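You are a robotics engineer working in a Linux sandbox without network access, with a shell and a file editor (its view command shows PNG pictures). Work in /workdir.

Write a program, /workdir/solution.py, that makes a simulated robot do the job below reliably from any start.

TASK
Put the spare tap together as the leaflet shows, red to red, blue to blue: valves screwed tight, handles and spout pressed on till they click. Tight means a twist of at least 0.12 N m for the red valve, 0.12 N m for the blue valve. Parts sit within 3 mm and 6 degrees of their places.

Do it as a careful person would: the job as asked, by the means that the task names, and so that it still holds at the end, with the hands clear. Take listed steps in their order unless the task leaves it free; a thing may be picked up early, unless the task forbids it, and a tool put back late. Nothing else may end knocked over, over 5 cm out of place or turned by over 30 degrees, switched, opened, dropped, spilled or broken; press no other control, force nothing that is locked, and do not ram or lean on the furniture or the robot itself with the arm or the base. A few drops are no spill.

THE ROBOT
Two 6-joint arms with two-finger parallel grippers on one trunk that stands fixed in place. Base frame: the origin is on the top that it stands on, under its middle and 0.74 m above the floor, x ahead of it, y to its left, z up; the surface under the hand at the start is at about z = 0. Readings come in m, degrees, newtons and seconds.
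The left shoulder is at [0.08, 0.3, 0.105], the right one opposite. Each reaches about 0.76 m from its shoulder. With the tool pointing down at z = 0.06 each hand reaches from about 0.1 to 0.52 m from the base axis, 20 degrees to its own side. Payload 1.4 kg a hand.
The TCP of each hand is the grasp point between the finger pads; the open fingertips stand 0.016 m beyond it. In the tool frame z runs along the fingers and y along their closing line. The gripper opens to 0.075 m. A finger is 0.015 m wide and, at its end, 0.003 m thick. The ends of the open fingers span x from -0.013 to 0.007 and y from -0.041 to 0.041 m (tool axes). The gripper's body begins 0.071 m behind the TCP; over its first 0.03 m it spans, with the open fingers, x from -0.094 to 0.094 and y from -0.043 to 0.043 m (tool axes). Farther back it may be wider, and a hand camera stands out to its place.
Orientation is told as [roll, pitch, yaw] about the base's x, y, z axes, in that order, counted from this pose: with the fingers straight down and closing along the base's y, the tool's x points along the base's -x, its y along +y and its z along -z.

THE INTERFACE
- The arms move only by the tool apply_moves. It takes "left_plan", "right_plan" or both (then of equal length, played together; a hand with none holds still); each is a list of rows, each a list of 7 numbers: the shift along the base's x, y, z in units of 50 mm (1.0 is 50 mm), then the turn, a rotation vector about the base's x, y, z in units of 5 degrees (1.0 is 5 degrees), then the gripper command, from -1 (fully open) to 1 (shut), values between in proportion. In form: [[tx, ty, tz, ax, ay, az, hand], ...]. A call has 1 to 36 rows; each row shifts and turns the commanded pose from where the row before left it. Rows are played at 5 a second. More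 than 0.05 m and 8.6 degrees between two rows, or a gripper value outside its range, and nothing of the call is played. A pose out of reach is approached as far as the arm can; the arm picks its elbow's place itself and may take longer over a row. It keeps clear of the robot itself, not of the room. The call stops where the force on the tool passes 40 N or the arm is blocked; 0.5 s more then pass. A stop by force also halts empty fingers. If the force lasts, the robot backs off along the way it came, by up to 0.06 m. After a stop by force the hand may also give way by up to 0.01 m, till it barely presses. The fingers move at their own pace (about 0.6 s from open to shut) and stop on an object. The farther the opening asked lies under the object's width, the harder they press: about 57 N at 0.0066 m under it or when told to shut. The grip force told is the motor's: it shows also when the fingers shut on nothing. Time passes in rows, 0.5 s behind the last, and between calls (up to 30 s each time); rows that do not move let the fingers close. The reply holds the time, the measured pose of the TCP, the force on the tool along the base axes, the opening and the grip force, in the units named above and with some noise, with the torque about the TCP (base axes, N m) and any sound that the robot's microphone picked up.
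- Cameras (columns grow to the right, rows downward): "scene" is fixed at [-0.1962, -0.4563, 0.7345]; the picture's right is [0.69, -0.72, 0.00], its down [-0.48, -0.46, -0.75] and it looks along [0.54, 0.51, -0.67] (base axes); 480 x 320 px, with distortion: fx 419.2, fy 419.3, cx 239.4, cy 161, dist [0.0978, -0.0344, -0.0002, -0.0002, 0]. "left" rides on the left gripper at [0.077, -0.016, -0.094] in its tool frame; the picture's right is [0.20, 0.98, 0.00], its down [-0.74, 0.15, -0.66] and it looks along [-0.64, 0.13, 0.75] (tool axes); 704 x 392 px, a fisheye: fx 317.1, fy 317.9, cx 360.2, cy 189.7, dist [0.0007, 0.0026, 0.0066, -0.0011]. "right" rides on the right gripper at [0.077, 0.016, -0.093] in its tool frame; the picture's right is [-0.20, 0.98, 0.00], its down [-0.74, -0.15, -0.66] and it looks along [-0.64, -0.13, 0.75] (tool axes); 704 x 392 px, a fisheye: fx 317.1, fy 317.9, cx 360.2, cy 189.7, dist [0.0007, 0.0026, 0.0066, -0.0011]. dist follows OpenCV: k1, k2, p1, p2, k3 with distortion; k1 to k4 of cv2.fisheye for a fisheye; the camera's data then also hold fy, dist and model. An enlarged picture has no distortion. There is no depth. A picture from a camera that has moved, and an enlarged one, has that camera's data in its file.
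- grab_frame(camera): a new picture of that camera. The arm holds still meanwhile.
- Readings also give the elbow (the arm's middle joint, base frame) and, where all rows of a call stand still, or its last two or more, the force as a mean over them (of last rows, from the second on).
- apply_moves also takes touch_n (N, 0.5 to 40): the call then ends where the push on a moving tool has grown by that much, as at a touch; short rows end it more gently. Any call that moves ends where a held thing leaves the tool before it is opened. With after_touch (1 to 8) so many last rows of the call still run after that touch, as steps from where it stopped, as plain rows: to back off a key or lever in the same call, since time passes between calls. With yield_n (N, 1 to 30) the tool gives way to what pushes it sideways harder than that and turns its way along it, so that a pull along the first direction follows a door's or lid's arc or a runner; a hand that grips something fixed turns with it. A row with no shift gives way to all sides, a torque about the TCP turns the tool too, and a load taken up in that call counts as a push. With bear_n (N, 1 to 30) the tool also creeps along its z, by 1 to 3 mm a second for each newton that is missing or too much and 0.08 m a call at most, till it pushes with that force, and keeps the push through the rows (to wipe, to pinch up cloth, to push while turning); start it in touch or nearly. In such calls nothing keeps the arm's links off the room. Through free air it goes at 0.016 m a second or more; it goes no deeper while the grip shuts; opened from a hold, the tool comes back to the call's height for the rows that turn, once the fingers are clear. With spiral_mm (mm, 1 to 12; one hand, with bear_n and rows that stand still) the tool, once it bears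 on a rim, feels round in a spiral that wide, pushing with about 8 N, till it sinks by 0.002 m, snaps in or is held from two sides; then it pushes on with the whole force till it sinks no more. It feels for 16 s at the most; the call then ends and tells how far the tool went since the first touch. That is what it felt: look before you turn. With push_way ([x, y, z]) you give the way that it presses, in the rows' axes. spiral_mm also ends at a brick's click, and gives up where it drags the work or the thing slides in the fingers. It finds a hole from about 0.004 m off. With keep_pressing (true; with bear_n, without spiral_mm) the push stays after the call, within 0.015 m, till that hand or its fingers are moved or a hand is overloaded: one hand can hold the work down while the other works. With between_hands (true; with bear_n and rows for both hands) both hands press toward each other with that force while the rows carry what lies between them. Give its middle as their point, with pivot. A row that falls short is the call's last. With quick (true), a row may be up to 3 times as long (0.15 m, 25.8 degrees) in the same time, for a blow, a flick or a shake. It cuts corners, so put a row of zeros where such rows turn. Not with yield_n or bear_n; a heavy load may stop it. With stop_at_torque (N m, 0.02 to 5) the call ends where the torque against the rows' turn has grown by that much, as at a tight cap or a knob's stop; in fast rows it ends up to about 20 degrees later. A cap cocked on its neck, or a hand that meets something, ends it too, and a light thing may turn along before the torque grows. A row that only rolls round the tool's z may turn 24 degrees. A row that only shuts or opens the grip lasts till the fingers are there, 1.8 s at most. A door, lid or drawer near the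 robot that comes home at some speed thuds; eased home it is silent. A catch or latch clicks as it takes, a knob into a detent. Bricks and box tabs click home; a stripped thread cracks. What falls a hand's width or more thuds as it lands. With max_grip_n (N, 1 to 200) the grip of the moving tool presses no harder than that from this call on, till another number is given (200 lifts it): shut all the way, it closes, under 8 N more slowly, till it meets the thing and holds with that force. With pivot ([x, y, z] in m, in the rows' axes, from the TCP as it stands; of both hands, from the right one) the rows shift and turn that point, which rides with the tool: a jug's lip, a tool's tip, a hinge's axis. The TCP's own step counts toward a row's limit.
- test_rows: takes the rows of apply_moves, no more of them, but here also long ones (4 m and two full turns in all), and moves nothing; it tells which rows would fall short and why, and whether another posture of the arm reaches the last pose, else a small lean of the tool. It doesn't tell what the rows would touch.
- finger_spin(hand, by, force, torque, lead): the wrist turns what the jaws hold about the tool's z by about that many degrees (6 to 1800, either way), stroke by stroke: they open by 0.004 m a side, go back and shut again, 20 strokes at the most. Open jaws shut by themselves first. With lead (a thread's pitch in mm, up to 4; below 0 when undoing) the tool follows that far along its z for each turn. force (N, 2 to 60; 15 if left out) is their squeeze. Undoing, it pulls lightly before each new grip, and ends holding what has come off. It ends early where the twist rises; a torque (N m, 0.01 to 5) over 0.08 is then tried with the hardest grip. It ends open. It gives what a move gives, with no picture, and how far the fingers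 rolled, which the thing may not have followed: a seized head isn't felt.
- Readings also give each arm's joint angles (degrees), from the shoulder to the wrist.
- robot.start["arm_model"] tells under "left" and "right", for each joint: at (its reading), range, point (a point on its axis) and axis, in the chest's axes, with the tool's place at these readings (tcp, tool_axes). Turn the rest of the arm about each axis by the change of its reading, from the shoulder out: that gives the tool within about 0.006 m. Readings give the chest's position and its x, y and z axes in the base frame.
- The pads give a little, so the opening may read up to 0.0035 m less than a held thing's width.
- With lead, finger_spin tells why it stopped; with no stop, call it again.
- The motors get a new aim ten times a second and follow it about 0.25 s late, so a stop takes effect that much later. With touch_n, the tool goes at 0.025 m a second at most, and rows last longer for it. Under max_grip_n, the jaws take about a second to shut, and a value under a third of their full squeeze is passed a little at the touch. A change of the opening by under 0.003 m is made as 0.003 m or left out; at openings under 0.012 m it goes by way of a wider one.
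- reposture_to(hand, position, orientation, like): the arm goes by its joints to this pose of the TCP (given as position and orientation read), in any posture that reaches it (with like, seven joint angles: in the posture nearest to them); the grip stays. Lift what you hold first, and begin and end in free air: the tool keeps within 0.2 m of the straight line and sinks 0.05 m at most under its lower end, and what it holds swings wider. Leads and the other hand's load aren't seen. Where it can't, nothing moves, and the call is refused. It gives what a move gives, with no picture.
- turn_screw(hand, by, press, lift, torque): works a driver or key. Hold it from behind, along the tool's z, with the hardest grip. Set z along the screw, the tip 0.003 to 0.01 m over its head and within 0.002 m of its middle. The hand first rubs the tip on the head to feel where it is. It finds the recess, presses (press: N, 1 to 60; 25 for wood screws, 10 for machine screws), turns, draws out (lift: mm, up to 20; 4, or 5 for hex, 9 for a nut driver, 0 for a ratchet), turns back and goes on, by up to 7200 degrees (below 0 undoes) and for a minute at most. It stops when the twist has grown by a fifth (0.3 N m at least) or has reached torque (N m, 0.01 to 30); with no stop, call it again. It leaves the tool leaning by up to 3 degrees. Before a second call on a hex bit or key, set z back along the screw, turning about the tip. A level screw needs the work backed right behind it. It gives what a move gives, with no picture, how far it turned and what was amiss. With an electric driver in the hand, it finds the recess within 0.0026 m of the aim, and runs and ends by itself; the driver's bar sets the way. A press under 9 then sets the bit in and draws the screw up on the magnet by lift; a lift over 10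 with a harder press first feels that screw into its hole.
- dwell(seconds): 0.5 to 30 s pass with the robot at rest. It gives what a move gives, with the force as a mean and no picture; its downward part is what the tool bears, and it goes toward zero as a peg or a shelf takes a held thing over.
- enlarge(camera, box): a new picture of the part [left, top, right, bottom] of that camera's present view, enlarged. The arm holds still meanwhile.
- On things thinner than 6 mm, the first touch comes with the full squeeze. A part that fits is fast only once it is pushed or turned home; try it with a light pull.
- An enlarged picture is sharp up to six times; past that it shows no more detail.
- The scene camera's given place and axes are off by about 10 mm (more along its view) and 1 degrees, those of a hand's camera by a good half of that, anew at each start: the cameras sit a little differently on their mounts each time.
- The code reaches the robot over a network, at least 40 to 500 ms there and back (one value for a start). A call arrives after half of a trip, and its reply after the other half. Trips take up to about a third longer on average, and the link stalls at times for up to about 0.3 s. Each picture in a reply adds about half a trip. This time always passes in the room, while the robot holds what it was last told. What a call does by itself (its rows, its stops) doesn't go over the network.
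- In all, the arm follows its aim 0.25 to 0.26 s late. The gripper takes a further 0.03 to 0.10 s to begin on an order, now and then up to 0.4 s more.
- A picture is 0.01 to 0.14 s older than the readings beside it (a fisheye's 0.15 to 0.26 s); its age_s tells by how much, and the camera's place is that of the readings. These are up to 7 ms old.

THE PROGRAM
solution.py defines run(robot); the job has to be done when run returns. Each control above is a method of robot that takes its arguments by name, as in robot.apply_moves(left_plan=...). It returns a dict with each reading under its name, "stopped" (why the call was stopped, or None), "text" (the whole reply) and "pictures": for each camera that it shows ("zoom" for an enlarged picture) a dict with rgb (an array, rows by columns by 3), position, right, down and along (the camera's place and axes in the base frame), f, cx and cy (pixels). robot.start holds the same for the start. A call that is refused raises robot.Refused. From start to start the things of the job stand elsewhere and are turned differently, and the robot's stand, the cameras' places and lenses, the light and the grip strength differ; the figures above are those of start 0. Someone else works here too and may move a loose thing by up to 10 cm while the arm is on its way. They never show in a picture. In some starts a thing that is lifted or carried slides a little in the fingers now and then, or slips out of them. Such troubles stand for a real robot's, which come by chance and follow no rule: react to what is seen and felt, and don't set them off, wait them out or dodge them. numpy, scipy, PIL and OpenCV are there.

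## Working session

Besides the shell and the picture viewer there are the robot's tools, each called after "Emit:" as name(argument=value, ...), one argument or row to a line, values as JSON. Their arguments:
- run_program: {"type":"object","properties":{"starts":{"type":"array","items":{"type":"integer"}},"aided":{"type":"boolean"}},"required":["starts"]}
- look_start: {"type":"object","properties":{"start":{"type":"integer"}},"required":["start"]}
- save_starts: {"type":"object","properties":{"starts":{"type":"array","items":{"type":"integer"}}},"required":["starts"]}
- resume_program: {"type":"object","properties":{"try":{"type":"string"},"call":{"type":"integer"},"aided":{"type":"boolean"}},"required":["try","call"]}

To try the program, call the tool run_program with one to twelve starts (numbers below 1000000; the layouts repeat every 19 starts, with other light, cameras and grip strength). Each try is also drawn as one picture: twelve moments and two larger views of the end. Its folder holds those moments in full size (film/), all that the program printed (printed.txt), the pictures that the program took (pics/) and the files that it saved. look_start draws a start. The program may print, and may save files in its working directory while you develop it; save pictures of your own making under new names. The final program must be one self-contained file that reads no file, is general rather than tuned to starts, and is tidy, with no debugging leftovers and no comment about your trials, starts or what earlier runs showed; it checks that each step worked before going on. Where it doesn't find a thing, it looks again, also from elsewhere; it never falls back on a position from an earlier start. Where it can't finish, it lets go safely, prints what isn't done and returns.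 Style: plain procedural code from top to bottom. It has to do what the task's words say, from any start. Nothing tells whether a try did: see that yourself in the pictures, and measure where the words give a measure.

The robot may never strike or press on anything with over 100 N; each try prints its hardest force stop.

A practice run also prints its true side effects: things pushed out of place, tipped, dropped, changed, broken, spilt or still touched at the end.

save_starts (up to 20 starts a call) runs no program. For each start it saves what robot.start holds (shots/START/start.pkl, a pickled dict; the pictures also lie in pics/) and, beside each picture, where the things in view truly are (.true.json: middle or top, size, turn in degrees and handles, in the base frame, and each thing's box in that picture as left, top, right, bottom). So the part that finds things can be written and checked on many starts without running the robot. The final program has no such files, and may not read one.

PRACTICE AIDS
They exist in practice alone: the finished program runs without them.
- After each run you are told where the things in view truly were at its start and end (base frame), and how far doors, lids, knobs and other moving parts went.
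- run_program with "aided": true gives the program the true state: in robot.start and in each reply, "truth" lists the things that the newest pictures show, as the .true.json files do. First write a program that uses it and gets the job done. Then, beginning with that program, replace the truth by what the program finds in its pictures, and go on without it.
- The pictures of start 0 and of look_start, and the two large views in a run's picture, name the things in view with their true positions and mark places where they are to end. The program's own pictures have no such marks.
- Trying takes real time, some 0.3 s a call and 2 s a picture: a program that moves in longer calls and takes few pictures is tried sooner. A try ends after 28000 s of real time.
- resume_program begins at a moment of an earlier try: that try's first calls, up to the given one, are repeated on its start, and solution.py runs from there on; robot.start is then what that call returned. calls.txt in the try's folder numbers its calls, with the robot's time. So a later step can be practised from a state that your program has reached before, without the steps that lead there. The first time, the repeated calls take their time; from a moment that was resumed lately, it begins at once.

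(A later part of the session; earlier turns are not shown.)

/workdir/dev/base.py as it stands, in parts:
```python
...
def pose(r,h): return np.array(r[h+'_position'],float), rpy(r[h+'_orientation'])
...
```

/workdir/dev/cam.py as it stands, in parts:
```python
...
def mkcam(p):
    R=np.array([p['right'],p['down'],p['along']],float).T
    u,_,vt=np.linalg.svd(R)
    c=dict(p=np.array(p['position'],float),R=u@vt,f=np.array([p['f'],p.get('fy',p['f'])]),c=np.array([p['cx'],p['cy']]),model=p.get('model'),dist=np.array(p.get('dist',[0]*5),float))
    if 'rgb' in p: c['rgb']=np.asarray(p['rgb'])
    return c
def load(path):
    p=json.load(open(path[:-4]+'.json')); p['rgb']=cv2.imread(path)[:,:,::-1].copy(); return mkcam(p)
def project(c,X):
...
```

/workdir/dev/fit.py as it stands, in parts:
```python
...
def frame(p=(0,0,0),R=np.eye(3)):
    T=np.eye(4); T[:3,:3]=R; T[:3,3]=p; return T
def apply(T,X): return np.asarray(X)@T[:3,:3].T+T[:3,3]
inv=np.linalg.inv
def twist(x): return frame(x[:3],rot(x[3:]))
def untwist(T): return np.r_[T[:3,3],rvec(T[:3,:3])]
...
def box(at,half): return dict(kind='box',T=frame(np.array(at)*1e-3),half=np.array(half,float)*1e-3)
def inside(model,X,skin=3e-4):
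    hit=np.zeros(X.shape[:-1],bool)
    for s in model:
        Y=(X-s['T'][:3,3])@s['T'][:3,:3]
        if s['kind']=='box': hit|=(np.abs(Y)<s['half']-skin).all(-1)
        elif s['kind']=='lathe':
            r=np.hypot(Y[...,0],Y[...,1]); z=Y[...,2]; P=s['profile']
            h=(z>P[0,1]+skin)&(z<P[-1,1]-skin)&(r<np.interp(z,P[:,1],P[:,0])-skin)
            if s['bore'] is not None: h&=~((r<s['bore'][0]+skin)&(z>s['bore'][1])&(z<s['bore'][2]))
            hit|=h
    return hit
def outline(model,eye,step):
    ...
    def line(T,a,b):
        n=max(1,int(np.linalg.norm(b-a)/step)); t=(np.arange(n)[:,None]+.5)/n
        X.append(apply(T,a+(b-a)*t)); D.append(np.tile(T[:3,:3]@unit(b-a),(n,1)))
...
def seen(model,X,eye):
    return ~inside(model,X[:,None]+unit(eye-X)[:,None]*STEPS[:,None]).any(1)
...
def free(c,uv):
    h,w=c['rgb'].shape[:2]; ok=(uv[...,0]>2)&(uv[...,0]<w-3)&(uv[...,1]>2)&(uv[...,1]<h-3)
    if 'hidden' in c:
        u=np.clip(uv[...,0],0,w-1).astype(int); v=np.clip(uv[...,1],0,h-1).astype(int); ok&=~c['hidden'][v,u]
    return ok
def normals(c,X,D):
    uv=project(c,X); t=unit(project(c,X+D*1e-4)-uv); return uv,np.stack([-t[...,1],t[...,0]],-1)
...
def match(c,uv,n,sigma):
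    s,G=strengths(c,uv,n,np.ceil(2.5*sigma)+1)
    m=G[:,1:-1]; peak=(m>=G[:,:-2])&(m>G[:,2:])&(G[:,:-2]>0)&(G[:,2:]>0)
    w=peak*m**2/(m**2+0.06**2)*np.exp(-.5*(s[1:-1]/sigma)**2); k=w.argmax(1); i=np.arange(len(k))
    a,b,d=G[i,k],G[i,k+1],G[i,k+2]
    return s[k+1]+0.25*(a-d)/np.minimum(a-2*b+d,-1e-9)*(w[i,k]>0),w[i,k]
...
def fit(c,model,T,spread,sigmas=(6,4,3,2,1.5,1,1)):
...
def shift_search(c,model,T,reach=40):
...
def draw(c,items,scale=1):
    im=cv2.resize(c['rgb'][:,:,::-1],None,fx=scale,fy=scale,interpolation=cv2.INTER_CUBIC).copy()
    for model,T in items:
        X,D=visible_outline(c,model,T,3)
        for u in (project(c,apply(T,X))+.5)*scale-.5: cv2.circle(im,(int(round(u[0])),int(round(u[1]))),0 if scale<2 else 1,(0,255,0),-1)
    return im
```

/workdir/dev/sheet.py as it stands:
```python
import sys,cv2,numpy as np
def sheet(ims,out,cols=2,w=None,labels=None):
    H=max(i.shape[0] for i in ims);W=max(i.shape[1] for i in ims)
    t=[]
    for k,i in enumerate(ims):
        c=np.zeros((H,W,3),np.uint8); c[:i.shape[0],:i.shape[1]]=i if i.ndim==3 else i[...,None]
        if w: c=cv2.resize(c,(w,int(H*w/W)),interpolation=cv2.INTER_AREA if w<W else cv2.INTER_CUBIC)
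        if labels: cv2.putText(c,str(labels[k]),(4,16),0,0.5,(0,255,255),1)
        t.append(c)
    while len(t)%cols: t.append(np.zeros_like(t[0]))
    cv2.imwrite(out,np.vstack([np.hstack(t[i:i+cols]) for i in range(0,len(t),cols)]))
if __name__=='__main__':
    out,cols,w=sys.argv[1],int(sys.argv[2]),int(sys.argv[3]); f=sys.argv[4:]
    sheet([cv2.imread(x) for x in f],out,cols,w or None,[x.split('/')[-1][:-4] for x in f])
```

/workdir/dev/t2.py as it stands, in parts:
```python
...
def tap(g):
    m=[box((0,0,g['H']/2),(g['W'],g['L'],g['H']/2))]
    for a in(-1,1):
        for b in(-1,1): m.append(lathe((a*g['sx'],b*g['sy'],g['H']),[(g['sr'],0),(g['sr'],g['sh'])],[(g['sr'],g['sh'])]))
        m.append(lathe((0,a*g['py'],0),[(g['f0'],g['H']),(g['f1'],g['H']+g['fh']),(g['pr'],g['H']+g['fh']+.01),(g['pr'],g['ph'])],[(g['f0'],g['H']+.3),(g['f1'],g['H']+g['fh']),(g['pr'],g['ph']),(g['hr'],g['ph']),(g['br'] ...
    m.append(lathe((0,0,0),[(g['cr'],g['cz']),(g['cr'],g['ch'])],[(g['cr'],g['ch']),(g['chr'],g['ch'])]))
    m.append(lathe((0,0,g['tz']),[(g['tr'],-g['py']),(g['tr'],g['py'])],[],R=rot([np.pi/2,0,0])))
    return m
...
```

View /workdir/v/a.png

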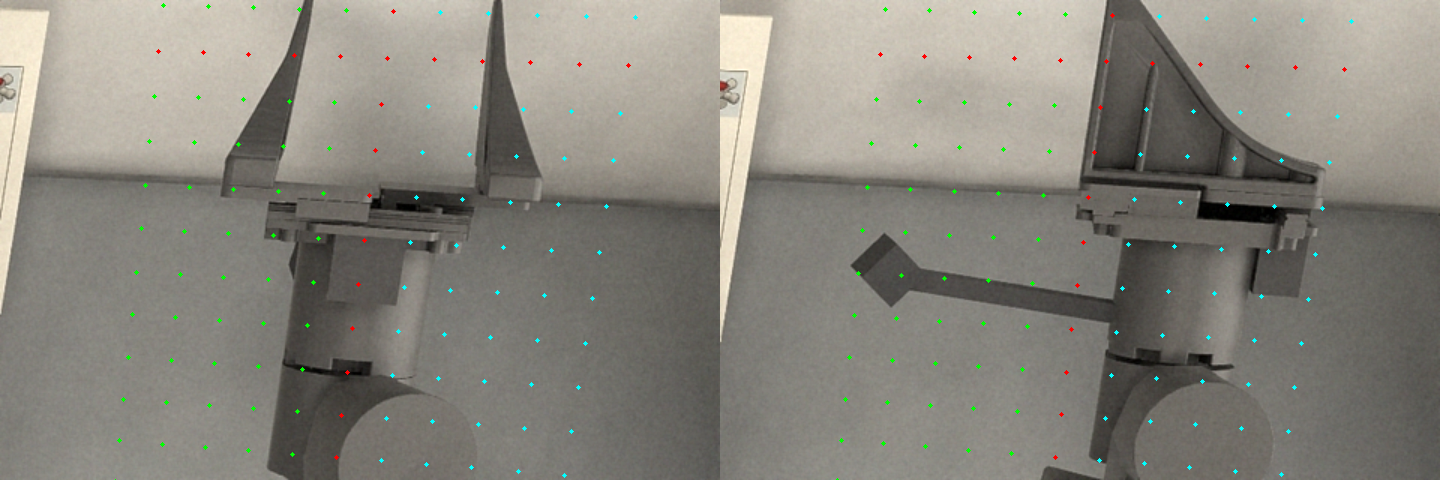

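View /workdir/v/b.png

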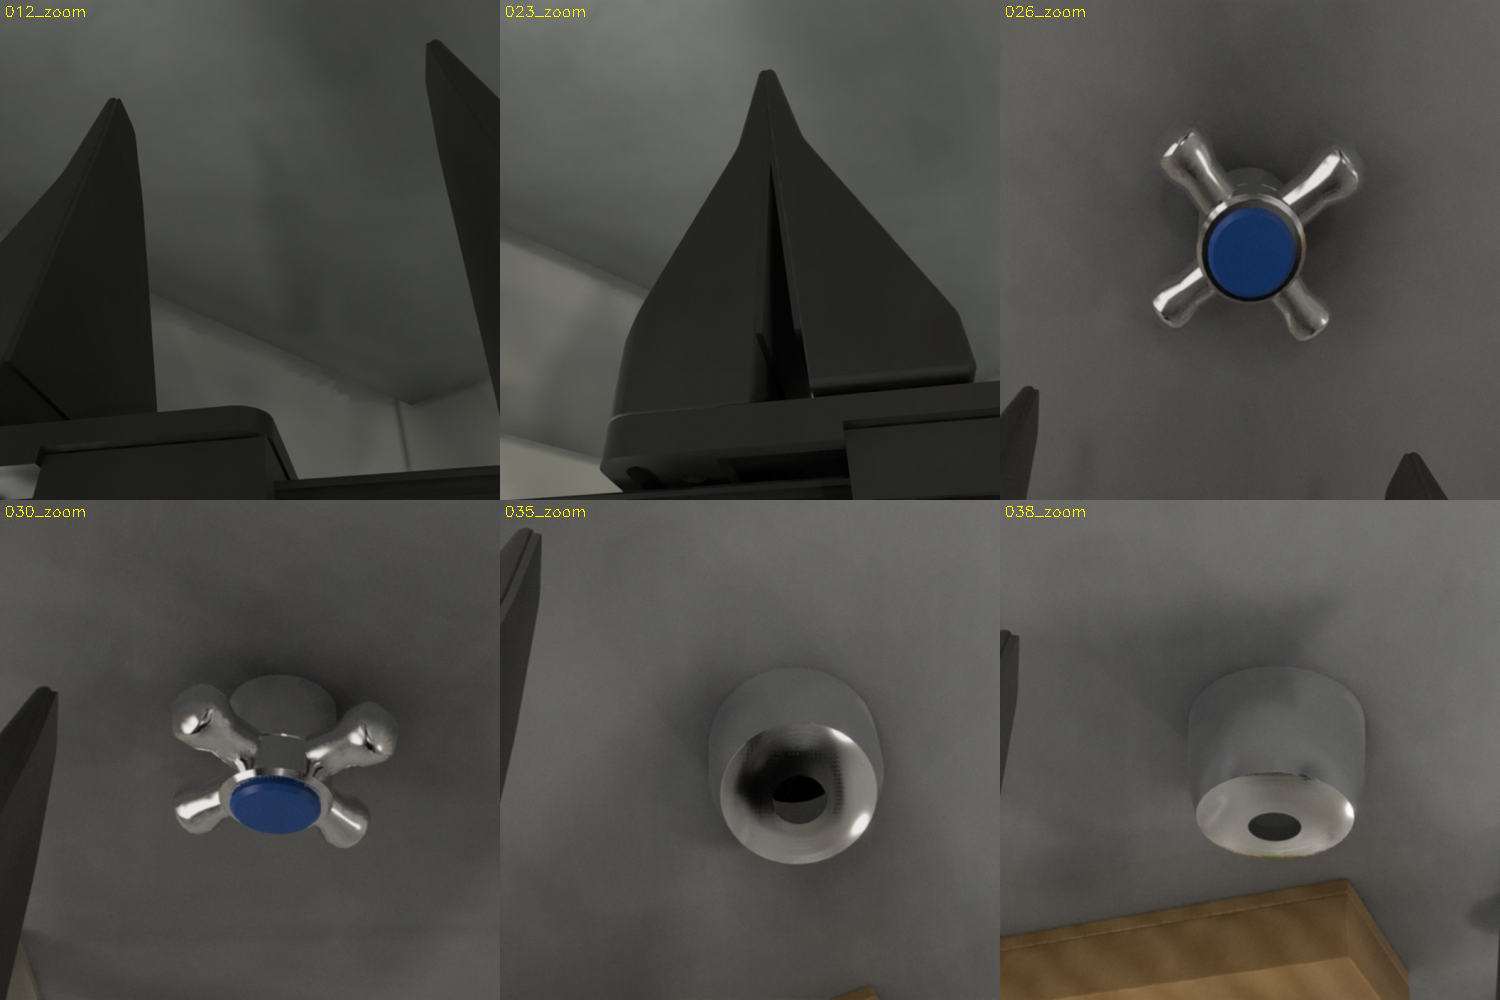

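```bash
cd /workdir
cat > dev/t4.py <<'E'
import sys; sys.path.insert(0,'dev')
from fit import *
from sheet import sheet
from base import pose
L=pickle.load(open('runs/006_start1/log.pkl','rb'))
ims=[]
for n,k,r in L:
    if 'right_position' in r: p,R=pose(r,'right'); g=r['right_finger_gap']
    if n=='grab_frame' and k['camera']=='right':
        c=mkcam(r['pictures']['right']); print(g,(c['p']-p)@R, (R.T@c['R']).round(3).tolist())
        im=np.clip(c['rgb'][120:392,140:600,::-1]*2.2,0,255).astype(np.uint8); im=cv2.resize(im,None,fx=1.7,fy=1.7,interpolation=cv2.INTER_CUBIC)
        for u in range(150,600,50):
            for v in range(150,392,50): cv2.circle(im,(int((u-139.5)*1.7),int((v-119.5)*1.7)),1,(0,0,255),-1)
        ims.append(im)
sheet([ims[i] for i in(0,2,3,4)],'v/a.png',2)
E
python3 dev/t4.py
```

```text
0.0746 [ 0.07821626  0.01546645 -0.09304658] [[-0.202, -0.739, -0.643], [0.979, -0.152, -0.132], [-0.0, -0.656, 0.754]]
0.0566 [ 0.07847272  0.01513748 -0.09304773] [[-0.201, -0.739, -0.643], [0.98, -0.152, -0.131], [-0.001, -0.656, 0.754]]
0.0376 [ 0.07855369  0.01511601 -0.09283724] [[-0.202, -0.738, -0.644], [0.979, -0.152, -0.132], [-0.0, -0.657, 0.754]]
0.0186 [ 0.07855369  0.01511601 -0.09283724] [[-0.202, -0.738, -0.643], [0.979, -0.153, -0.133], [-0.001, -0.657, 0.754]]
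0.0 [ 0.07855369  0.01511601 -0.09283724] [[-0.202, -0.738, -0.643], [0.979, -0.153, -0.132], [-0.001, -0.657, 0.754]]
```

View /workdir/v/a.png

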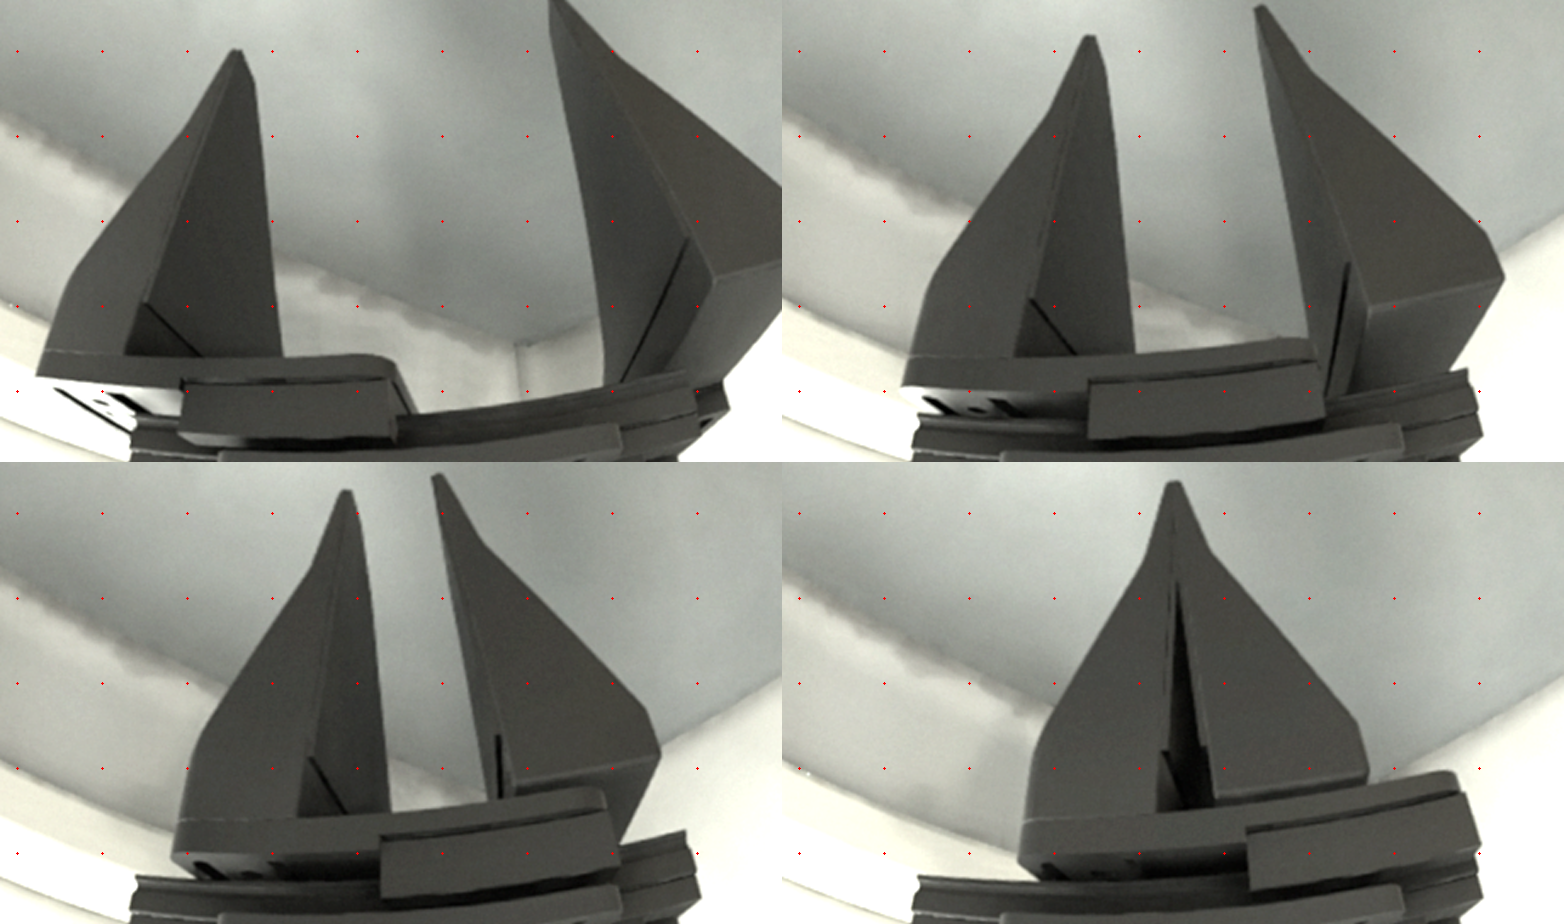

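```bash
cd /workdir; python3 - <<'E'
s=open('dev/fit.py').read()
s=s.replace("""        elif s['kind']=='lathe':
            for r,z in s['rings']:""","""        elif s['kind']=='wire':
            for a,b in zip(s['points'][:-1],s['points'][1:]): line(T,a,b)
        elif s['kind']=='lathe':
            for r,z in s['rings']:""")
s=s.replace("def inside(","def wire(points): return dict(kind='wire',T=np.eye(4),points=np.array(points,float)*1e-3)\ndef inside(")
s+='''
def refine(data,fn,G,spread,sigmas=(3,2,1.5,1,1,1,1),px=3):
    """data: dicts c, group, arg; groups: dict T, T0, spread"""
    G=dict(G); G0=dict(G); keys=list(spread); groups=[]
    for d in data:
        if not any(d['g'] is g for g in groups): groups.append(d['g'])
    N=len(keys)+6*len(groups)
    for sigma in sigmas:
      for it in range(2):
        H=np.zeros((N,N)); b=np.zeros(N); q=[]
        for d in data:
            c=d['c']; T=d['g']['T']; o=len(keys)+6*[g is d['g'] for g in groups].index(True)
            eye=apply(inv(T),c['p']); step=px*np.linalg.norm(eye)/c['f'][0]; m=fn(G,d.get('arg'))
            X,D=outline(m,eye,step); ok=free(c,project(c,apply(T,X)))&seen(m,X,eye)
            uv,n=normals(c,apply(T,X[ok]),D[ok]@T[:3,:3].T); e,w=match(c,uv,n,sigma*d.get('k',1)); q.append(w.mean())
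            J=np.zeros((len(uv),N))
            for i,k in enumerate(keys):
                X2,_=outline(fn({**G,k:G[k]+1e-4},d.get('arg')),eye,step)
                if len(X2)==len(X): J[:,i]=((project(c,apply(T,X2[ok]))-uv)*n).sum(1)/1e-4
            for i,x in enumerate(np.eye(6)): J[:,o+i]=((project(c,apply(T@twist(x*1e-5),X[ok]))-uv)*n).sum(1)/1e-5
            w=w*d.get('w',1)/(sigma*d.get('k',1))**2; H+=J.T@(J*w[:,None]); b+=J.T@(w*e)
        P=1/np.r_[[spread[k] for k in keys],np.concatenate([g['spread'] for g in groups])]**2
        x0=np.r_[[G[k]-G0[k] for k in keys],np.concatenate([untwist(inv(g['T0'])@g['T']) for g in groups])]
        x=np.linalg.solve(H+np.diag(P),b-P*x0)
        for i,k in enumerate(keys): G[k]+=x[i]
        for j,g in enumerate(groups): g['T']=g['T']@twist(x[len(keys)+6*j:][:6])
    sd=np.sqrt(np.diag(np.linalg.inv(H+np.diag(P))))
    print('quality',np.round(np.mean(q),2),{k:round(float(G[k]),2) for k in G}); print('sd',{k:round(float(sd[i]),2) for i,k in enumerate(keys)})
    return G
'''
open('dev/fit.py','w').write(s)
E
cat > dev/t5.py <<'E'
import sys; sys.path.insert(0,'dev')
from fit import *
from sheet import sheet
from base import pose
import t2
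np.set_printoptions(precision=2,suppress=True,linewidth=200)
def fingers(g,arg):
    gap,side=arg; m=[]
    for s in(-1,1):
        P=[(g['x3'],g['y3'],g['z3']),(g['x2'],g['y2'],g['z2']),(g['x1'],g['y1'],g['z1']),(g['x0'],g['y0'],g['z0'])]
        if gap>0.01 and s*(side*0.016-s*gap/2)<-0.002:
            P+=[(g['x0'],0,g['z0']),(g['u1'],0,g['w1']),(g['u2'],g['v2'],g['w2']),(g['u3'],g['v3'],g['w3'])]
        else: P+=[(g['x0'],0,g['z0'])]
        m.append(wire([(x,s*(y+gap*500),z) for x,y,z in P]))
    return m
G=dict(x3=6,y3=25,z3=-54,x2=6,y2=24,z2=-49,x1=6,y1=5,z1=-8,x0=6,y0=2.2,z0=16,u1=-5,w1=15,u2=-20,v2=0,w2=-5,u3=-40,v3=1,w3=-30)
data=[]
L=pickle.load(open('runs/006_start1/log.pkl','rb')); grp=None
for n,k,r in L:
    if 'right_position' in r: p,R=pose(r,'right'); g=r['right_finger_gap']
    if n in('grab_frame','enlarge') and k['camera']=='right':
        c=mkcam(list(r['pictures'].values())[0]); c['p']=np.array([.0785,.0151,-.0929]); c['R']=R.T@c['R']
        grp=grp or dict(T=np.eye(4),T0=np.eye(4),spread=[.003]*3+[.007]*3)
        data.append(dict(c=c,g=grp,arg=(g,1),w=3,k=1 if n=='grab_frame' else 2))
for s in range(19):
    r=pickle.load(open(f'shots/{s}/start.pkl','rb'))
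    for h in('left','right'):
        p,R=pose(r,h); c=mkcam(r['pictures'][h]); c['p']=(c['p']-p)@R; c['R']=R.T@c['R']
        data.append(dict(c=c,g=dict(T=np.eye(4),T0=np.eye(4),spread=[.003]*3+[.007]*3),arg=(r[h+'_finger_gap'],1 if h=='right' else -1),w=.3))
for d in data[:1]+data[7:]:
    m=fingers(G,d['arg']); T,s=shift_search(d['c'],m,np.eye(4),24); T,q,H=fit(d['c'],m,frame(T[:3,3]),[.005]*3+[.005]*3,(8,6,4,3)); d['g']['T']=T
G=refine(data,fingers,G,{k:3 for k in G if k not in('x0','z0','w3','w2')},(5,4,3,2,1.5,1,1,1))
A=np.array([untwist(d['g']['T'])*[1e3,1e3,1e3,57.3,57.3,57.3] for d in data[7:]]); print(A.mean(0),A.std(0)); print(A[:10],untwist(grp['T'])*[1e3,1e3,1e3,57.3,57.3,57.3])
sheet([draw(d['c'],[(fingers(G,d['arg']),d['g']['T'])]) for d in [data[i] for i in (0,3,4,5,15,16,19,20)]],'v/a.png',2)
D=[dict(c=c,g=dict(T=T,T0=T,spread=[.02]*3+[.1]*3)) for c,T in pickle.load(open('v/tapdata.pkl','rb'))]
G=refine(D,lambda g,a:t2.tap(g),t2.G,{k:2 for k in t2.G if k!='L'})
E
time python3 dev/t5.py
```

```text
quality 0.8 {'x3': 4.53, 'y3': 24.17, 'z3': -53.53, 'x2': 7.84, 'y2': 20.8, 'z2': -48.73, 'x1': 7.36, 'y1': 6.25, 'z1': -12.83, 'x0': 6.0, 'y0': 2.1, 'z0': 16.0, 'u1': -5.8, 'w1': 16.99, 'u2': -24.77, 'v2': 0.34, 'w2': -5.0, 'u3': -46.59, 'v3': 1.8, 'w3': -30.0}
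sd {'x3': 1.48, 'y3': 1.5, 'z3': 2.15, 'x2': 0.11, 'y2': 0.09, 'z2': 0.21, 'x1': 0.09, 'y1': 0.04, 'z1': 0.16, 'y0': 0.04, 'u1': 0.13, 'w1': 0.16, 'u2': 0.26, 'v2': 0.05, 'u3': 0.35, 'v3': 0.07}
[ 1.67 -1.39 -2.15  0.16  0.03  0.06] [5.09 3.91 5.12 0.42 0.3  0.26]
[[-4.58 -2.4  -1.9  -0.33 -0.66 -0.1 ]
 [-2.98 -1.05  0.91  0.27  0.16  0.33]
 [ 2.12  1.67 -7.4  -0.3  -0.25 -0.19]
 [ 9.91  6.97 -2.12  0.31  0.37  0.05]
 [ 1.3  -3.28 -6.63  0.    0.1  -0.36]
 [ 0.65 -2.38 -2.83  0.59  0.02  0.2 ]
 [-1.19 -4.83 -8.79  0.12  0.33 -0.14]
 [ 0.89 -1.41  1.41  0.37 -0.35 -0.  ]
 [ 1.89 -4.18 -0.26 -0.    0.21  0.31]
 [ 1.81  1.81 -1.82  0.44  0.37  0.04]] [ 9.83  6.11 -1.54  0.26  0.33  0.08]
quality 0.69 {'L': 135.0, 'W': 45.03, 'H': 20.27, 'sx': 31.96, 'sy': 122.12, 'sr': 4.41, 'sh': 1.84, 'py': 78.07, 'pr': 20.3, 'ph': 72.74, 'hr': 10.1, 'cr': 15.97, 'ch': 78.48, 'chr': 7.56, 'f0': 26.47, 'f1': 24.01, 'fh': 7.97, 'b0': 57.6, 'b1': 57.64, 'br': 19.48, 'tz': 44.67, 'tr': 10.37, 'cz': 26.0}
sd {'W': 0.03, 'H': 0.27, 'sx': 0.08, 'sy': 0.1, 'sr': 0.06, 'sh': 0.15, 'py': 0.05, 'pr': 0.02, 'ph': 0.28, 'hr': 0.04, 'cr': 0.03, 'ch': 0.29, 'chr': 0.06, 'f0': 0.04, 'f1': 0.04, 'fh': 0.15, 'b0': 0.41, 'b1': 0.41, 'br': 0.29, 'tz': 0.29, 'tr': 0.03, 'cz': 2.0}
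real	0m15.253s
user	0m27.524s
sys	0m0.479s
```

View /workdir/v/a.png

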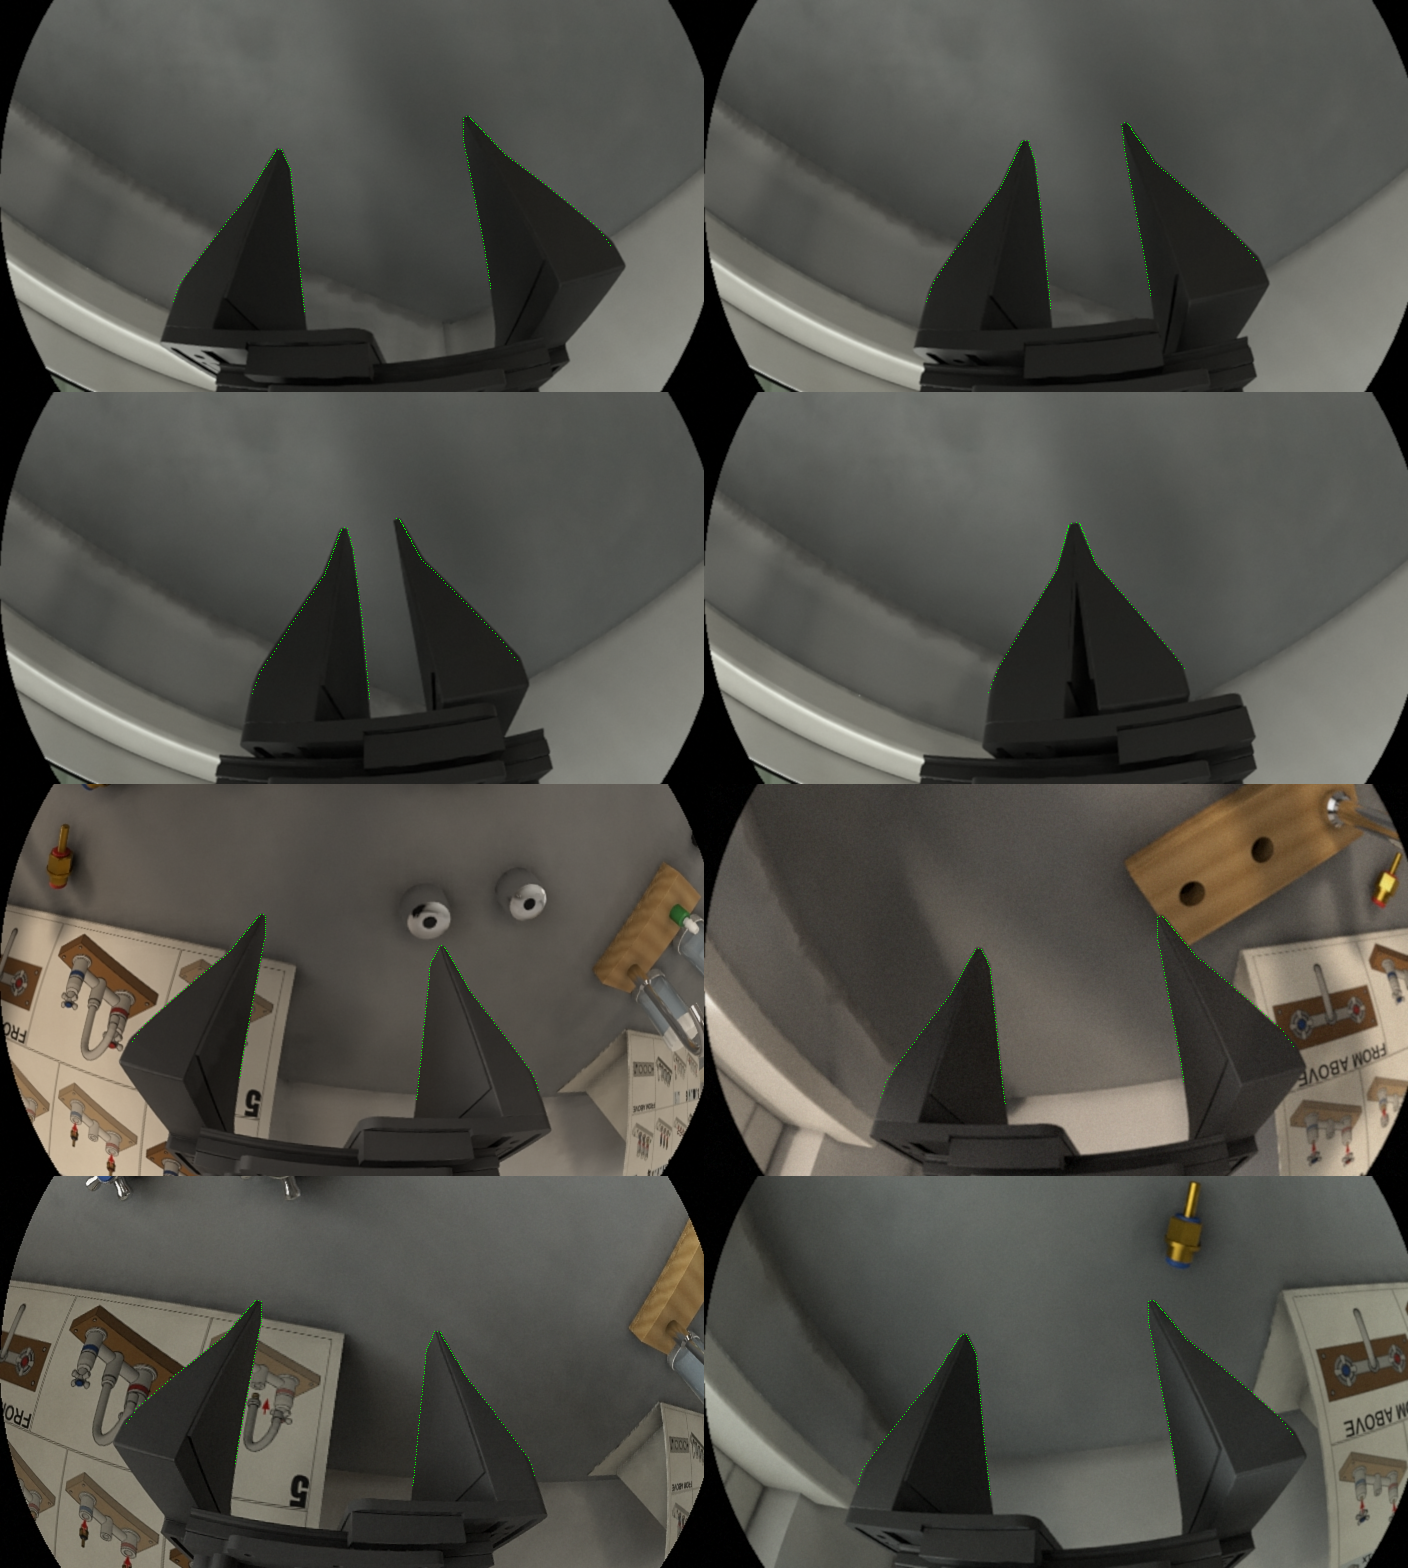

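```bash
cd /workdir; mkdir -p src; cat > src/a_geom.py <<'E'
import cv2
import numpy as np
from scipy.spatial.transform import Rotation

MM = 1e-3
DEG = np.pi / 180
UP = np.array([0.0, 0.0, 1.0])
HANDS = ("left", "right")
SIDE = {"left": 1.0, "right": -1.0}
inv = np.linalg.inv
norm = np.linalg.norm


class Trouble(Exception):
    """A step did not work out."""


# ---------------------------------------------------------------- frames

def unit(v):
    v = np.asarray(v, float)
    return v / (norm(v, axis=-1, keepdims=True) + 1e-12)


def rot(v):
    return Rotation.from_rotvec(np.asarray(v, float)).as_matrix()


def rvec(R):
    return Rotation.from_matrix(R).as_rotvec()


def about(axis, angle):
    """Rotations about x, y or z (0, 1, 2) for any array of angles."""
    angle = np.asarray(angle, float)
    i, j = (axis + 1) % 3, (axis + 2) % 3
    R = np.zeros(angle.shape + (3, 3))
    R[..., axis, axis] = 1
    R[..., i, i] = R[..., j, j] = np.cos(angle)
    R[..., j, i] = np.sin(angle)
    R[..., i, j] = -np.sin(angle)
    return R


def frame(p=(0, 0, 0), R=np.eye(3)):
    p, R = np.asarray(p, float), np.asarray(R, float)
    T = np.zeros(np.broadcast_shapes(p.shape[:-1], R.shape[:-2]) + (4, 4))
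    T[..., :3, :3], T[..., :3, 3], T[..., 3, 3] = R, p, 1
    return T


def flat(x, y, yaw=0.0, z=0.0):
    return frame(np.stack(np.broadcast_arrays(x, y, z), -1), about(2, yaw))


def apply(T, X):
    X = np.asarray(X, float)
    if T.ndim == 2:
        return X @ T[:3, :3].T + T[:3, 3]
    return X @ np.swapaxes(T[..., :3, :3], -1, -2) + T[..., None, :3, 3]


def twist(x):
    return frame(x[:3], rot(x[3:]))


def untwist(T):
    return np.r_[T[:3, 3], rvec(T[:3, :3])]


def shifted(T, d):
    return frame(T[..., :3, 3] + d, T[..., :3, :3])


def raised(T, height):
    return shifted(T, UP * height)


def yaw_of(T):
    return np.arctan2(T[..., 1, 0], T[..., 0, 0])


def wrap(angle, period=2 * np.pi):
    return (angle + period / 2) % period - period / 2


def swing(a, b):
    """The smallest rotation that takes direction a to direction b."""
    axis = np.cross(unit(a), unit(b))
    return rot(unit(axis) * np.arctan2(norm(axis), unit(a) @ unit(b)))


def angle_between(a, b):
    return np.arccos(np.clip((unit(a) * unit(b)).sum(-1), -1, 1))


# ---------------------------------------------------------------- cameras

def camera_of(picture):
    u, _, vt = np.linalg.svd(np.array([picture["right"], picture["down"], picture["along"]], float).T)
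    return {"T": frame(picture["position"], u @ vt), "rgb": np.asarray(picture["rgb"]),
            "f": np.array([picture["f"], picture.get("fy", picture["f"])]),
            "c": np.array([picture["cx"], picture["cy"]]),
            "fisheye": picture.get("model") == "fisheye",
            "dist": np.array(picture.get("dist", [0] * 4), float)}


def stretch(cam, t):
    k, s = cam["dist"], t * t
    if cam["fisheye"]:
        return 1 + s * (k[0] + s * (k[1] + s * (k[2] + s * k[3])))
    s = np.minimum(s, 1.5)
    return 1 + s * (k[0] + s * k[1])


def project(cam, X):
    Y = (X - cam["T"][:3, 3]) @ cam["T"][:3, :3]
    r = np.hypot(Y[..., 0], Y[..., 1]) + 1e-12
    t = np.arctan2(r, Y[..., 2]) if cam["fisheye"] else r / np.maximum(Y[..., 2], 1e-4)
    return Y[..., :2] * (t * stretch(cam, t) / r)[..., None] * cam["f"] + cam["c"]


def rays(cam, uv):
    m = (np.asarray(uv, float) - cam["c"]) / cam["f"]
    d = t = norm(m, axis=-1) + 1e-12
    for _ in range(6):
        t = d / stretch(cam, t)
    t = t if cam["fisheye"] else np.arctan(t)
    return np.concatenate([m * (np.sin(t) / d)[..., None], np.cos(t)[..., None]], -1) @ cam["T"][:3, :3].T


def on_level(cam, uv, z):
    eye, r = cam["T"][:3, 3], rays(cam, uv)
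    return eye + r * ((z - eye[2]) / np.minimum(r[..., 2], -1e-3))[..., None]


E
cat > src/d_arm.py <<'E'
# ---------------------------------------------------------------- the arms

DOWN = np.diag([-1.0, 1.0, -1.0])
UPPER_ARM, FOREARM, FOREARM_BEND, WRIST_LINK = 0.264, 0.2523, 13.75 * DEG, 0.074
WRIST_TO_TCP = np.array([0.0436, 0.0, 0.1665])
# Joints: heading, shoulder, elbow, wrist pitch, wrist sway, roll.
LOWEST = np.array([-140, -60, 22, -86, -84, -116]) * DEG
HIGHEST = np.array([140, 110, 160, 87, 84, 116]) * DEG
OPEN = 0.075


def arm_base(hand):
    return np.array([0.06, 0.3 * SIDE[hand], 0.0])


def chain(hand, q):
    """Shoulder, elbow, wrist pitch joint and tool frame for any array of postures."""
    heading, a, b, c, sway, roll = np.moveaxis(q, -1, 0)
    out = np.stack([np.cos(heading), np.sin(heading), 0 * heading], -1)

    def link(length, lean):
        return length * (out * np.sin(lean)[..., None] + UP * np.cos(lean)[..., None])

    shoulder = arm_base(hand) + 0.02 * out + 0.105 * UP
    elbow = shoulder + link(UPPER_ARM, a)
    wrist = elbow + link(FOREARM, a + b - FOREARM_BEND)
    R = about(2, heading) @ about(1, a + b + c - np.pi) @ about(0, sway) @ DOWN @ about(2, roll)
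    return shoulder, elbow, wrist, frame(wrist + link(WRIST_LINK, a + b + c) + R @ WRIST_TO_TCP, R)


def forward(hand, q):
    return chain(hand, q)[3]


def inverse(hand, T):
    """Postures for any array of tool frames; the elbow comes out straight where they are too far."""
    R = T[..., :3, :3]
    W = T[..., :3, 3] - R @ WRIST_TO_TCP - arm_base(hand)
    heading = np.arctan2(W[..., 1], W[..., 0])
    A = about(2, -heading) @ R
    x, z = A[..., 0], A[..., 2]
    lean = wrap(np.arctan2(z[..., 0], z[..., 2]) - 2.0) + 2.0
    u = np.hypot(W[..., 0], W[..., 1]) - 0.02 - WRIST_LINK * np.sin(lean)
    v = W[..., 2] - 0.105 - WRIST_LINK * np.cos(lean)
    bend = np.arccos(np.clip((u * u + v * v - UPPER_ARM ** 2 - FOREARM ** 2) / (2 * UPPER_ARM * FOREARM), -1, 1))
    a = np.arctan2(u, v) - np.arctan2(FOREARM * np.sin(bend), UPPER_ARM + FOREARM * np.cos(bend))
    x0 = -about(1, lean - np.pi)[..., 0]
    roll = np.arctan2((np.cross(x0, x) * z).sum(-1), (x0 * x).sum(-1))
    b = bend + FOREARM_BEND
    return np.stack([heading, a, b, lean - a - b, np.arcsin(np.clip(z[..., 1], -1, 1)), roll], -1)


def joint_room(q):
    return np.minimum(q - LOWEST, HIGHEST - q).min(-1)


E
cat > dev/t6.py <<'E'
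exec(open('src/a_geom.py').read()+open('src/d_arm.py').read())
import pickle
np.set_printoptions(precision=3,suppress=True,linewidth=200)
r=pickle.load(open('shots/0/start.pkl','rb'))
c=camera_of(r['pictures']['scene']); print('pole',on_level(c,[139,287],0.01))
r1=pickle.load(open('shots/1/start.pkl','rb')); print(on_level(camera_of(r1['pictures']['scene']),[264,252],0.02))
h='right'; T0=frame(r[h+'_position'],Rotation.from_euler('xyz',r[h+'_orientation'],degrees=True).as_matrix()@DOWN)
q=inverse(h,T0); print(q/DEG, np.abs(forward(h,q)-T0).max())
c=camera_of(r['pictures'][h]); M=inv(T0)@c['T']
rng=np.random.default_rng(0); N=6000
Q=rng.uniform([-60,-50,40,30,-70,-115],[100,50,130,86,70,115],(N,6))*DEG
T=forward(h,Q); C=T@M; tip=apply(T,[[0,.04,.016],[0,-.04,.016],[-.095,.06,-.06],[-.095,-.06,-.06],[.1,0,-.1]])
ok=(tip[...,2].min(1)>0.215)&(tip[...,0].max(1)<0.43)&(C[:,2,2]<-0.75); Q,C=Q[ok],C[ok]; print(ok.sum())
m=np.zeros((392,704),np.uint8); cv2.fillPoly(m,[np.array([(276,150),(310,330),(490,330),(455,120),(630,255),(580,392),(150,392),(170,290)])],1)
cv2.fillPoly(m,[np.array([(290,170),(305,330),(480,330),(450,140)])],0); m=cv2.dilate(m,np.ones((25,25)))
G=np.stack(np.meshgrid(np.arange(.06,.56,.02),np.arange(-.5,.25,.02),0.02),-1).reshape(-1,3); G=G[norm(G-arm_base(h),axis=1)>.12]
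S=[]
for Ci in C:
    c['T']=Ci; uv=project(c,G); d=G-Ci[:3,3]; u=np.clip(uv,0,[703,391]).astype(int)
    S.append((uv[:,0]>60)&(uv[:,0]<650)&(uv[:,1]>22)&(uv[:,1]<370)&(m[u[:,1],u[:,0]]==0)&(unit(d)[:,2]<-0.68))
S=np.array(S); cnt=np.zeros(len(G))
for k in range(7):
    i=(S@(0.15**cnt)).argmax(); cnt+=S[i]; print(Q[i]/DEG,C[i,:3,3],C[i,:3,2],S[i].mean().round(2),(cnt>0).mean().round(2),(cnt>1).mean().round(2))
E
python3 dev/t6.py
```

```text
pole [-0.005 -0.007  0.01 ]
[-0.062 -0.032  0.02 ]
[ 0.258 24.749 72.875 82.275  0.2    0.258] 4.2999458160775106e-16
93
[-57.65  -40.396  89.62   85.628  46.293 107.206] [ 0.203 -0.285  0.516] [ 0.36  -0.292 -0.886] 0.6 0.6 0.0
[ 10.402 -10.905  81.554  63.226  34.928 113.472] [ 0.312 -0.125  0.495] [ 0.399  0.065 -0.915] 0.56 0.84 0.32
[-57.804 -42.111 105.514  82.504  24.016 111.025] [ 0.241 -0.35   0.416] [-0.052 -0.289 -0.956] 0.42 0.97 0.54
[-56.791  -8.654  79.598  61.838  17.405 114.709] [ 0.335 -0.502  0.473] [-0.026 -0.469 -0.883] 0.22 1.0 0.64
[ -3.19  -14.369  94.677  71.692  55.272  97.372] [ 0.29  -0.186  0.459] [ 0.265  0.251 -0.931] 0.57 1.0 0.88
[  25.48   -30.028  102.961   82.534  -35.925 -104.34 ] [ 0.25  -0.365  0.411] [ 0.311  0.247 -0.918] 0.35 1.0 0.95
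[ 10.402 -10.905  81.554  63.226  34.928 113.472] [ 0.312 -0.125  0.495] [ 0.399  0.065 -0.915] 0.56 1.0 0.96
```

Emit:
save_starts(
  starts=[22,41,60,19,20,23],
)

```text
shots/22: start.pkl, pics/000_scene.true.json, pics/000_right.true.json, pics/000_left.true.json
shots/41: start.pkl, pics/000_scene.true.json, pics/000_right.true.json, pics/000_left.true.json
shots/60: start.pkl, pics/000_scene.true.json, pics/000_right.true.json, pics/000_left.true.json
shots/19: start.pkl, pics/000_scene.true.json, pics/000_right.true.json, pics/000_left.true.json
shots/20: start.pkl, pics/000_scene.true.json, pics/000_right.true.json, pics/000_left.true.json
shots/23: start.pkl, pics/000_scene.true.json, pics/000_right.true.json, pics/000_left.true.json
```

```bash
cd /workdir; python3 - <<'E'
import json,pickle
for s in (3,22,41,60,0,19,1,20):
    t=json.load(open(f'shots/{s}/pics/000_scene.true.json'))['things']; d=pickle.load(open(f'shots/{s}/start.pkl','rb'))
    print(s,d['pictures']['scene']['position'],[(x['name'][:9],x['centre'],x['tilt']) for x in t if x['name'] in('red valve','swan spout','valve holder','red cross handle')])
for s in range(19):
    t=json.load(open(f'shots/{s}/pics/000_scene.true.json'))['things']
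    print(s,[(x['name'],x['centre'][:2],x['yaw']) for x in t if x['name'] in('spout holder','filter spout')], set(x['name'] for x in t)-{'valve shroud','red valve','blue valve','red cross handle','blue cross handle','swan spout','valve holder','tap leaflet','filter spout','hose connector','spout holder','flow knob','filter housing'})
E
```

```text
3 [-0.377   0.293   0.7261] [('red valve', [0.187, -0.737, 0.011], 100), ('red cross', [0.1, 0.119, 0.014], 0), ('swan spou', [0.291, -0.357, 0.025], 101), ('valve hol', [0.236, -0.415, 0.1], 105)]
22 [-0.1261  0.3681  0.8467] [('red valve', [0.187, -0.737, 0.011], 100), ('red cross', [0.1, 0.119, 0.014], 0), ('swan spou', [0.291, -0.357, 0.025], 101), ('valve hol', [0.236, -0.415, 0.1], 105)]
41 [-0.0882  0.2599  0.9541] [('red valve', [0.187, -0.737, 0.011], 100), ('red cross', [0.1, 0.119, 0.014], 0), ('swan spou', [0.291, -0.357, 0.025], 101), ('valve hol', [0.236, -0.415, 0.1], 105)]
60 [-0.1856  0.1977  0.9506] [('red valve', [0.187, -0.737, 0.011], 100), ('red cross', [0.1, 0.119, 0.014], 0), ('swan spou', [0.291, -0.357, 0.025], 101), ('valve hol', [0.236, -0.415, 0.1], 105)]
0 [-0.1962 -0.4563  0.7345] [('red valve', [0.221, -0.228, 0.013], 93), ('red cross', [0.32, 0.27, 0.014], 0), ('swan spou', [0.289, -0.157, 0.089], 2), ('valve hol', [0.352, -0.221, 0.014], 0)]
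19 [-0.4562  0.8542  1.4361] [('red valve', [0.221, -0.228, 0.013], 93), ('red cross', [0.32, 0.27, 0.014], 0), ('swan spou', [0.289, -0.157, 0.089], 2), ('valve hol', [0.352, -0.221, 0.014], 0)]
1 [-0.2779  0.0293  1.3527] [('red valve', [0.389, -0.229, 0.013], 93), ('red cross', [0.071, 0.148, 0.014], 0), ('swan spou', [0.234, -0.157, 0.089], 2), ('valve hol', [0.293, -0.225, 0.014], 0)]
20 [-0.1458 -0.4435  0.8471] [('red valve', [0.389, -0.229, 0.013], 93), ('red cross', [0.071, 0.148, 0.014], 0), ('swan spou', [0.234, -0.157, 0.089], 2), ('valve hol', [0.293, -0.225, 0.014], 0)]
0 [('filter spout', [0.387, 0.548], -30.0), ('spout holder', [0.36, 0.58], -90.0)] set()
1 [('filter spout', [0.337, 0.498], -30.0), ('spout holder', [0.31, 0.53], -90.0)] set()
2 [('filter spout', [0.387, 0.748], -30.0), ('spout holder', [0.36, 0.78], -90.0)] set()
3 [('filter spout', [0.387, 0.348], -30.0), ('spout holder', [0.36, 0.38], -90.0)] set()
4 [('filter spout', [0.387, 0.598], -30.0), ('spout holder', [0.36, 0.63], -90.0)] set()
5 [('filter spout', [0.387, 0.498], -30.0), ('spout holder', [0.36, 0.53], -90.0)] set()
6 [('filter spout', [0.337, 0.598], -30.0), ('spout holder', [0.31, 0.63], -90.0)] set()
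7 [('filter spout', [0.387, 0.448], -30.0), ('spout holder', [0.36, 0.48], -90.0)] set()
8 [('filter spout', [0.387, 0.348], -30.0), ('spout holder', [0.36, 0.38], -90.0)] set()
9 [('filter spout', [0.337, 0.648], -30.0), ('spout holder', [0.31, 0.68], -90.0)] set()
10 [('filter spout', [0.387, 0.648], -30.0), ('spout holder', [0.36, 0.68], -90.0)] set()
11 [('filter spout', [0.387, 0.548], -30.0), ('spout holder', [0.36, 0.58], -90.0)] set()
12 [('spout holder', [0.36, 0.68], -90.0)] set()
13 [('filter spout', [0.384, 0.35], -32.0), ('spout holder', [0.36, 0.38], -90.0)] set()
14 [('filter spout', [0.387, 0.648], -30.0), ('spout holder', [0.36, 0.68], -90.0)] set()
15 [('filter spout', [0.337, 0.598], -30.0), ('spout holder', [0.31, 0.63], -90.0)] set()
16 [('filter spout', [0.387, 0.598], -30.0), ('spout holder', [0.36, 0.63], -90.0)] set()
17 [('filter spout', [0.337, 0.548], -30.0), ('spout holder', [0.31, 0.58], -90.0)] set()
18 [('filter spout', [0.387, 0.448], -30.0), ('spout holder', [0.36, 0.48], -90.0)] set()
```

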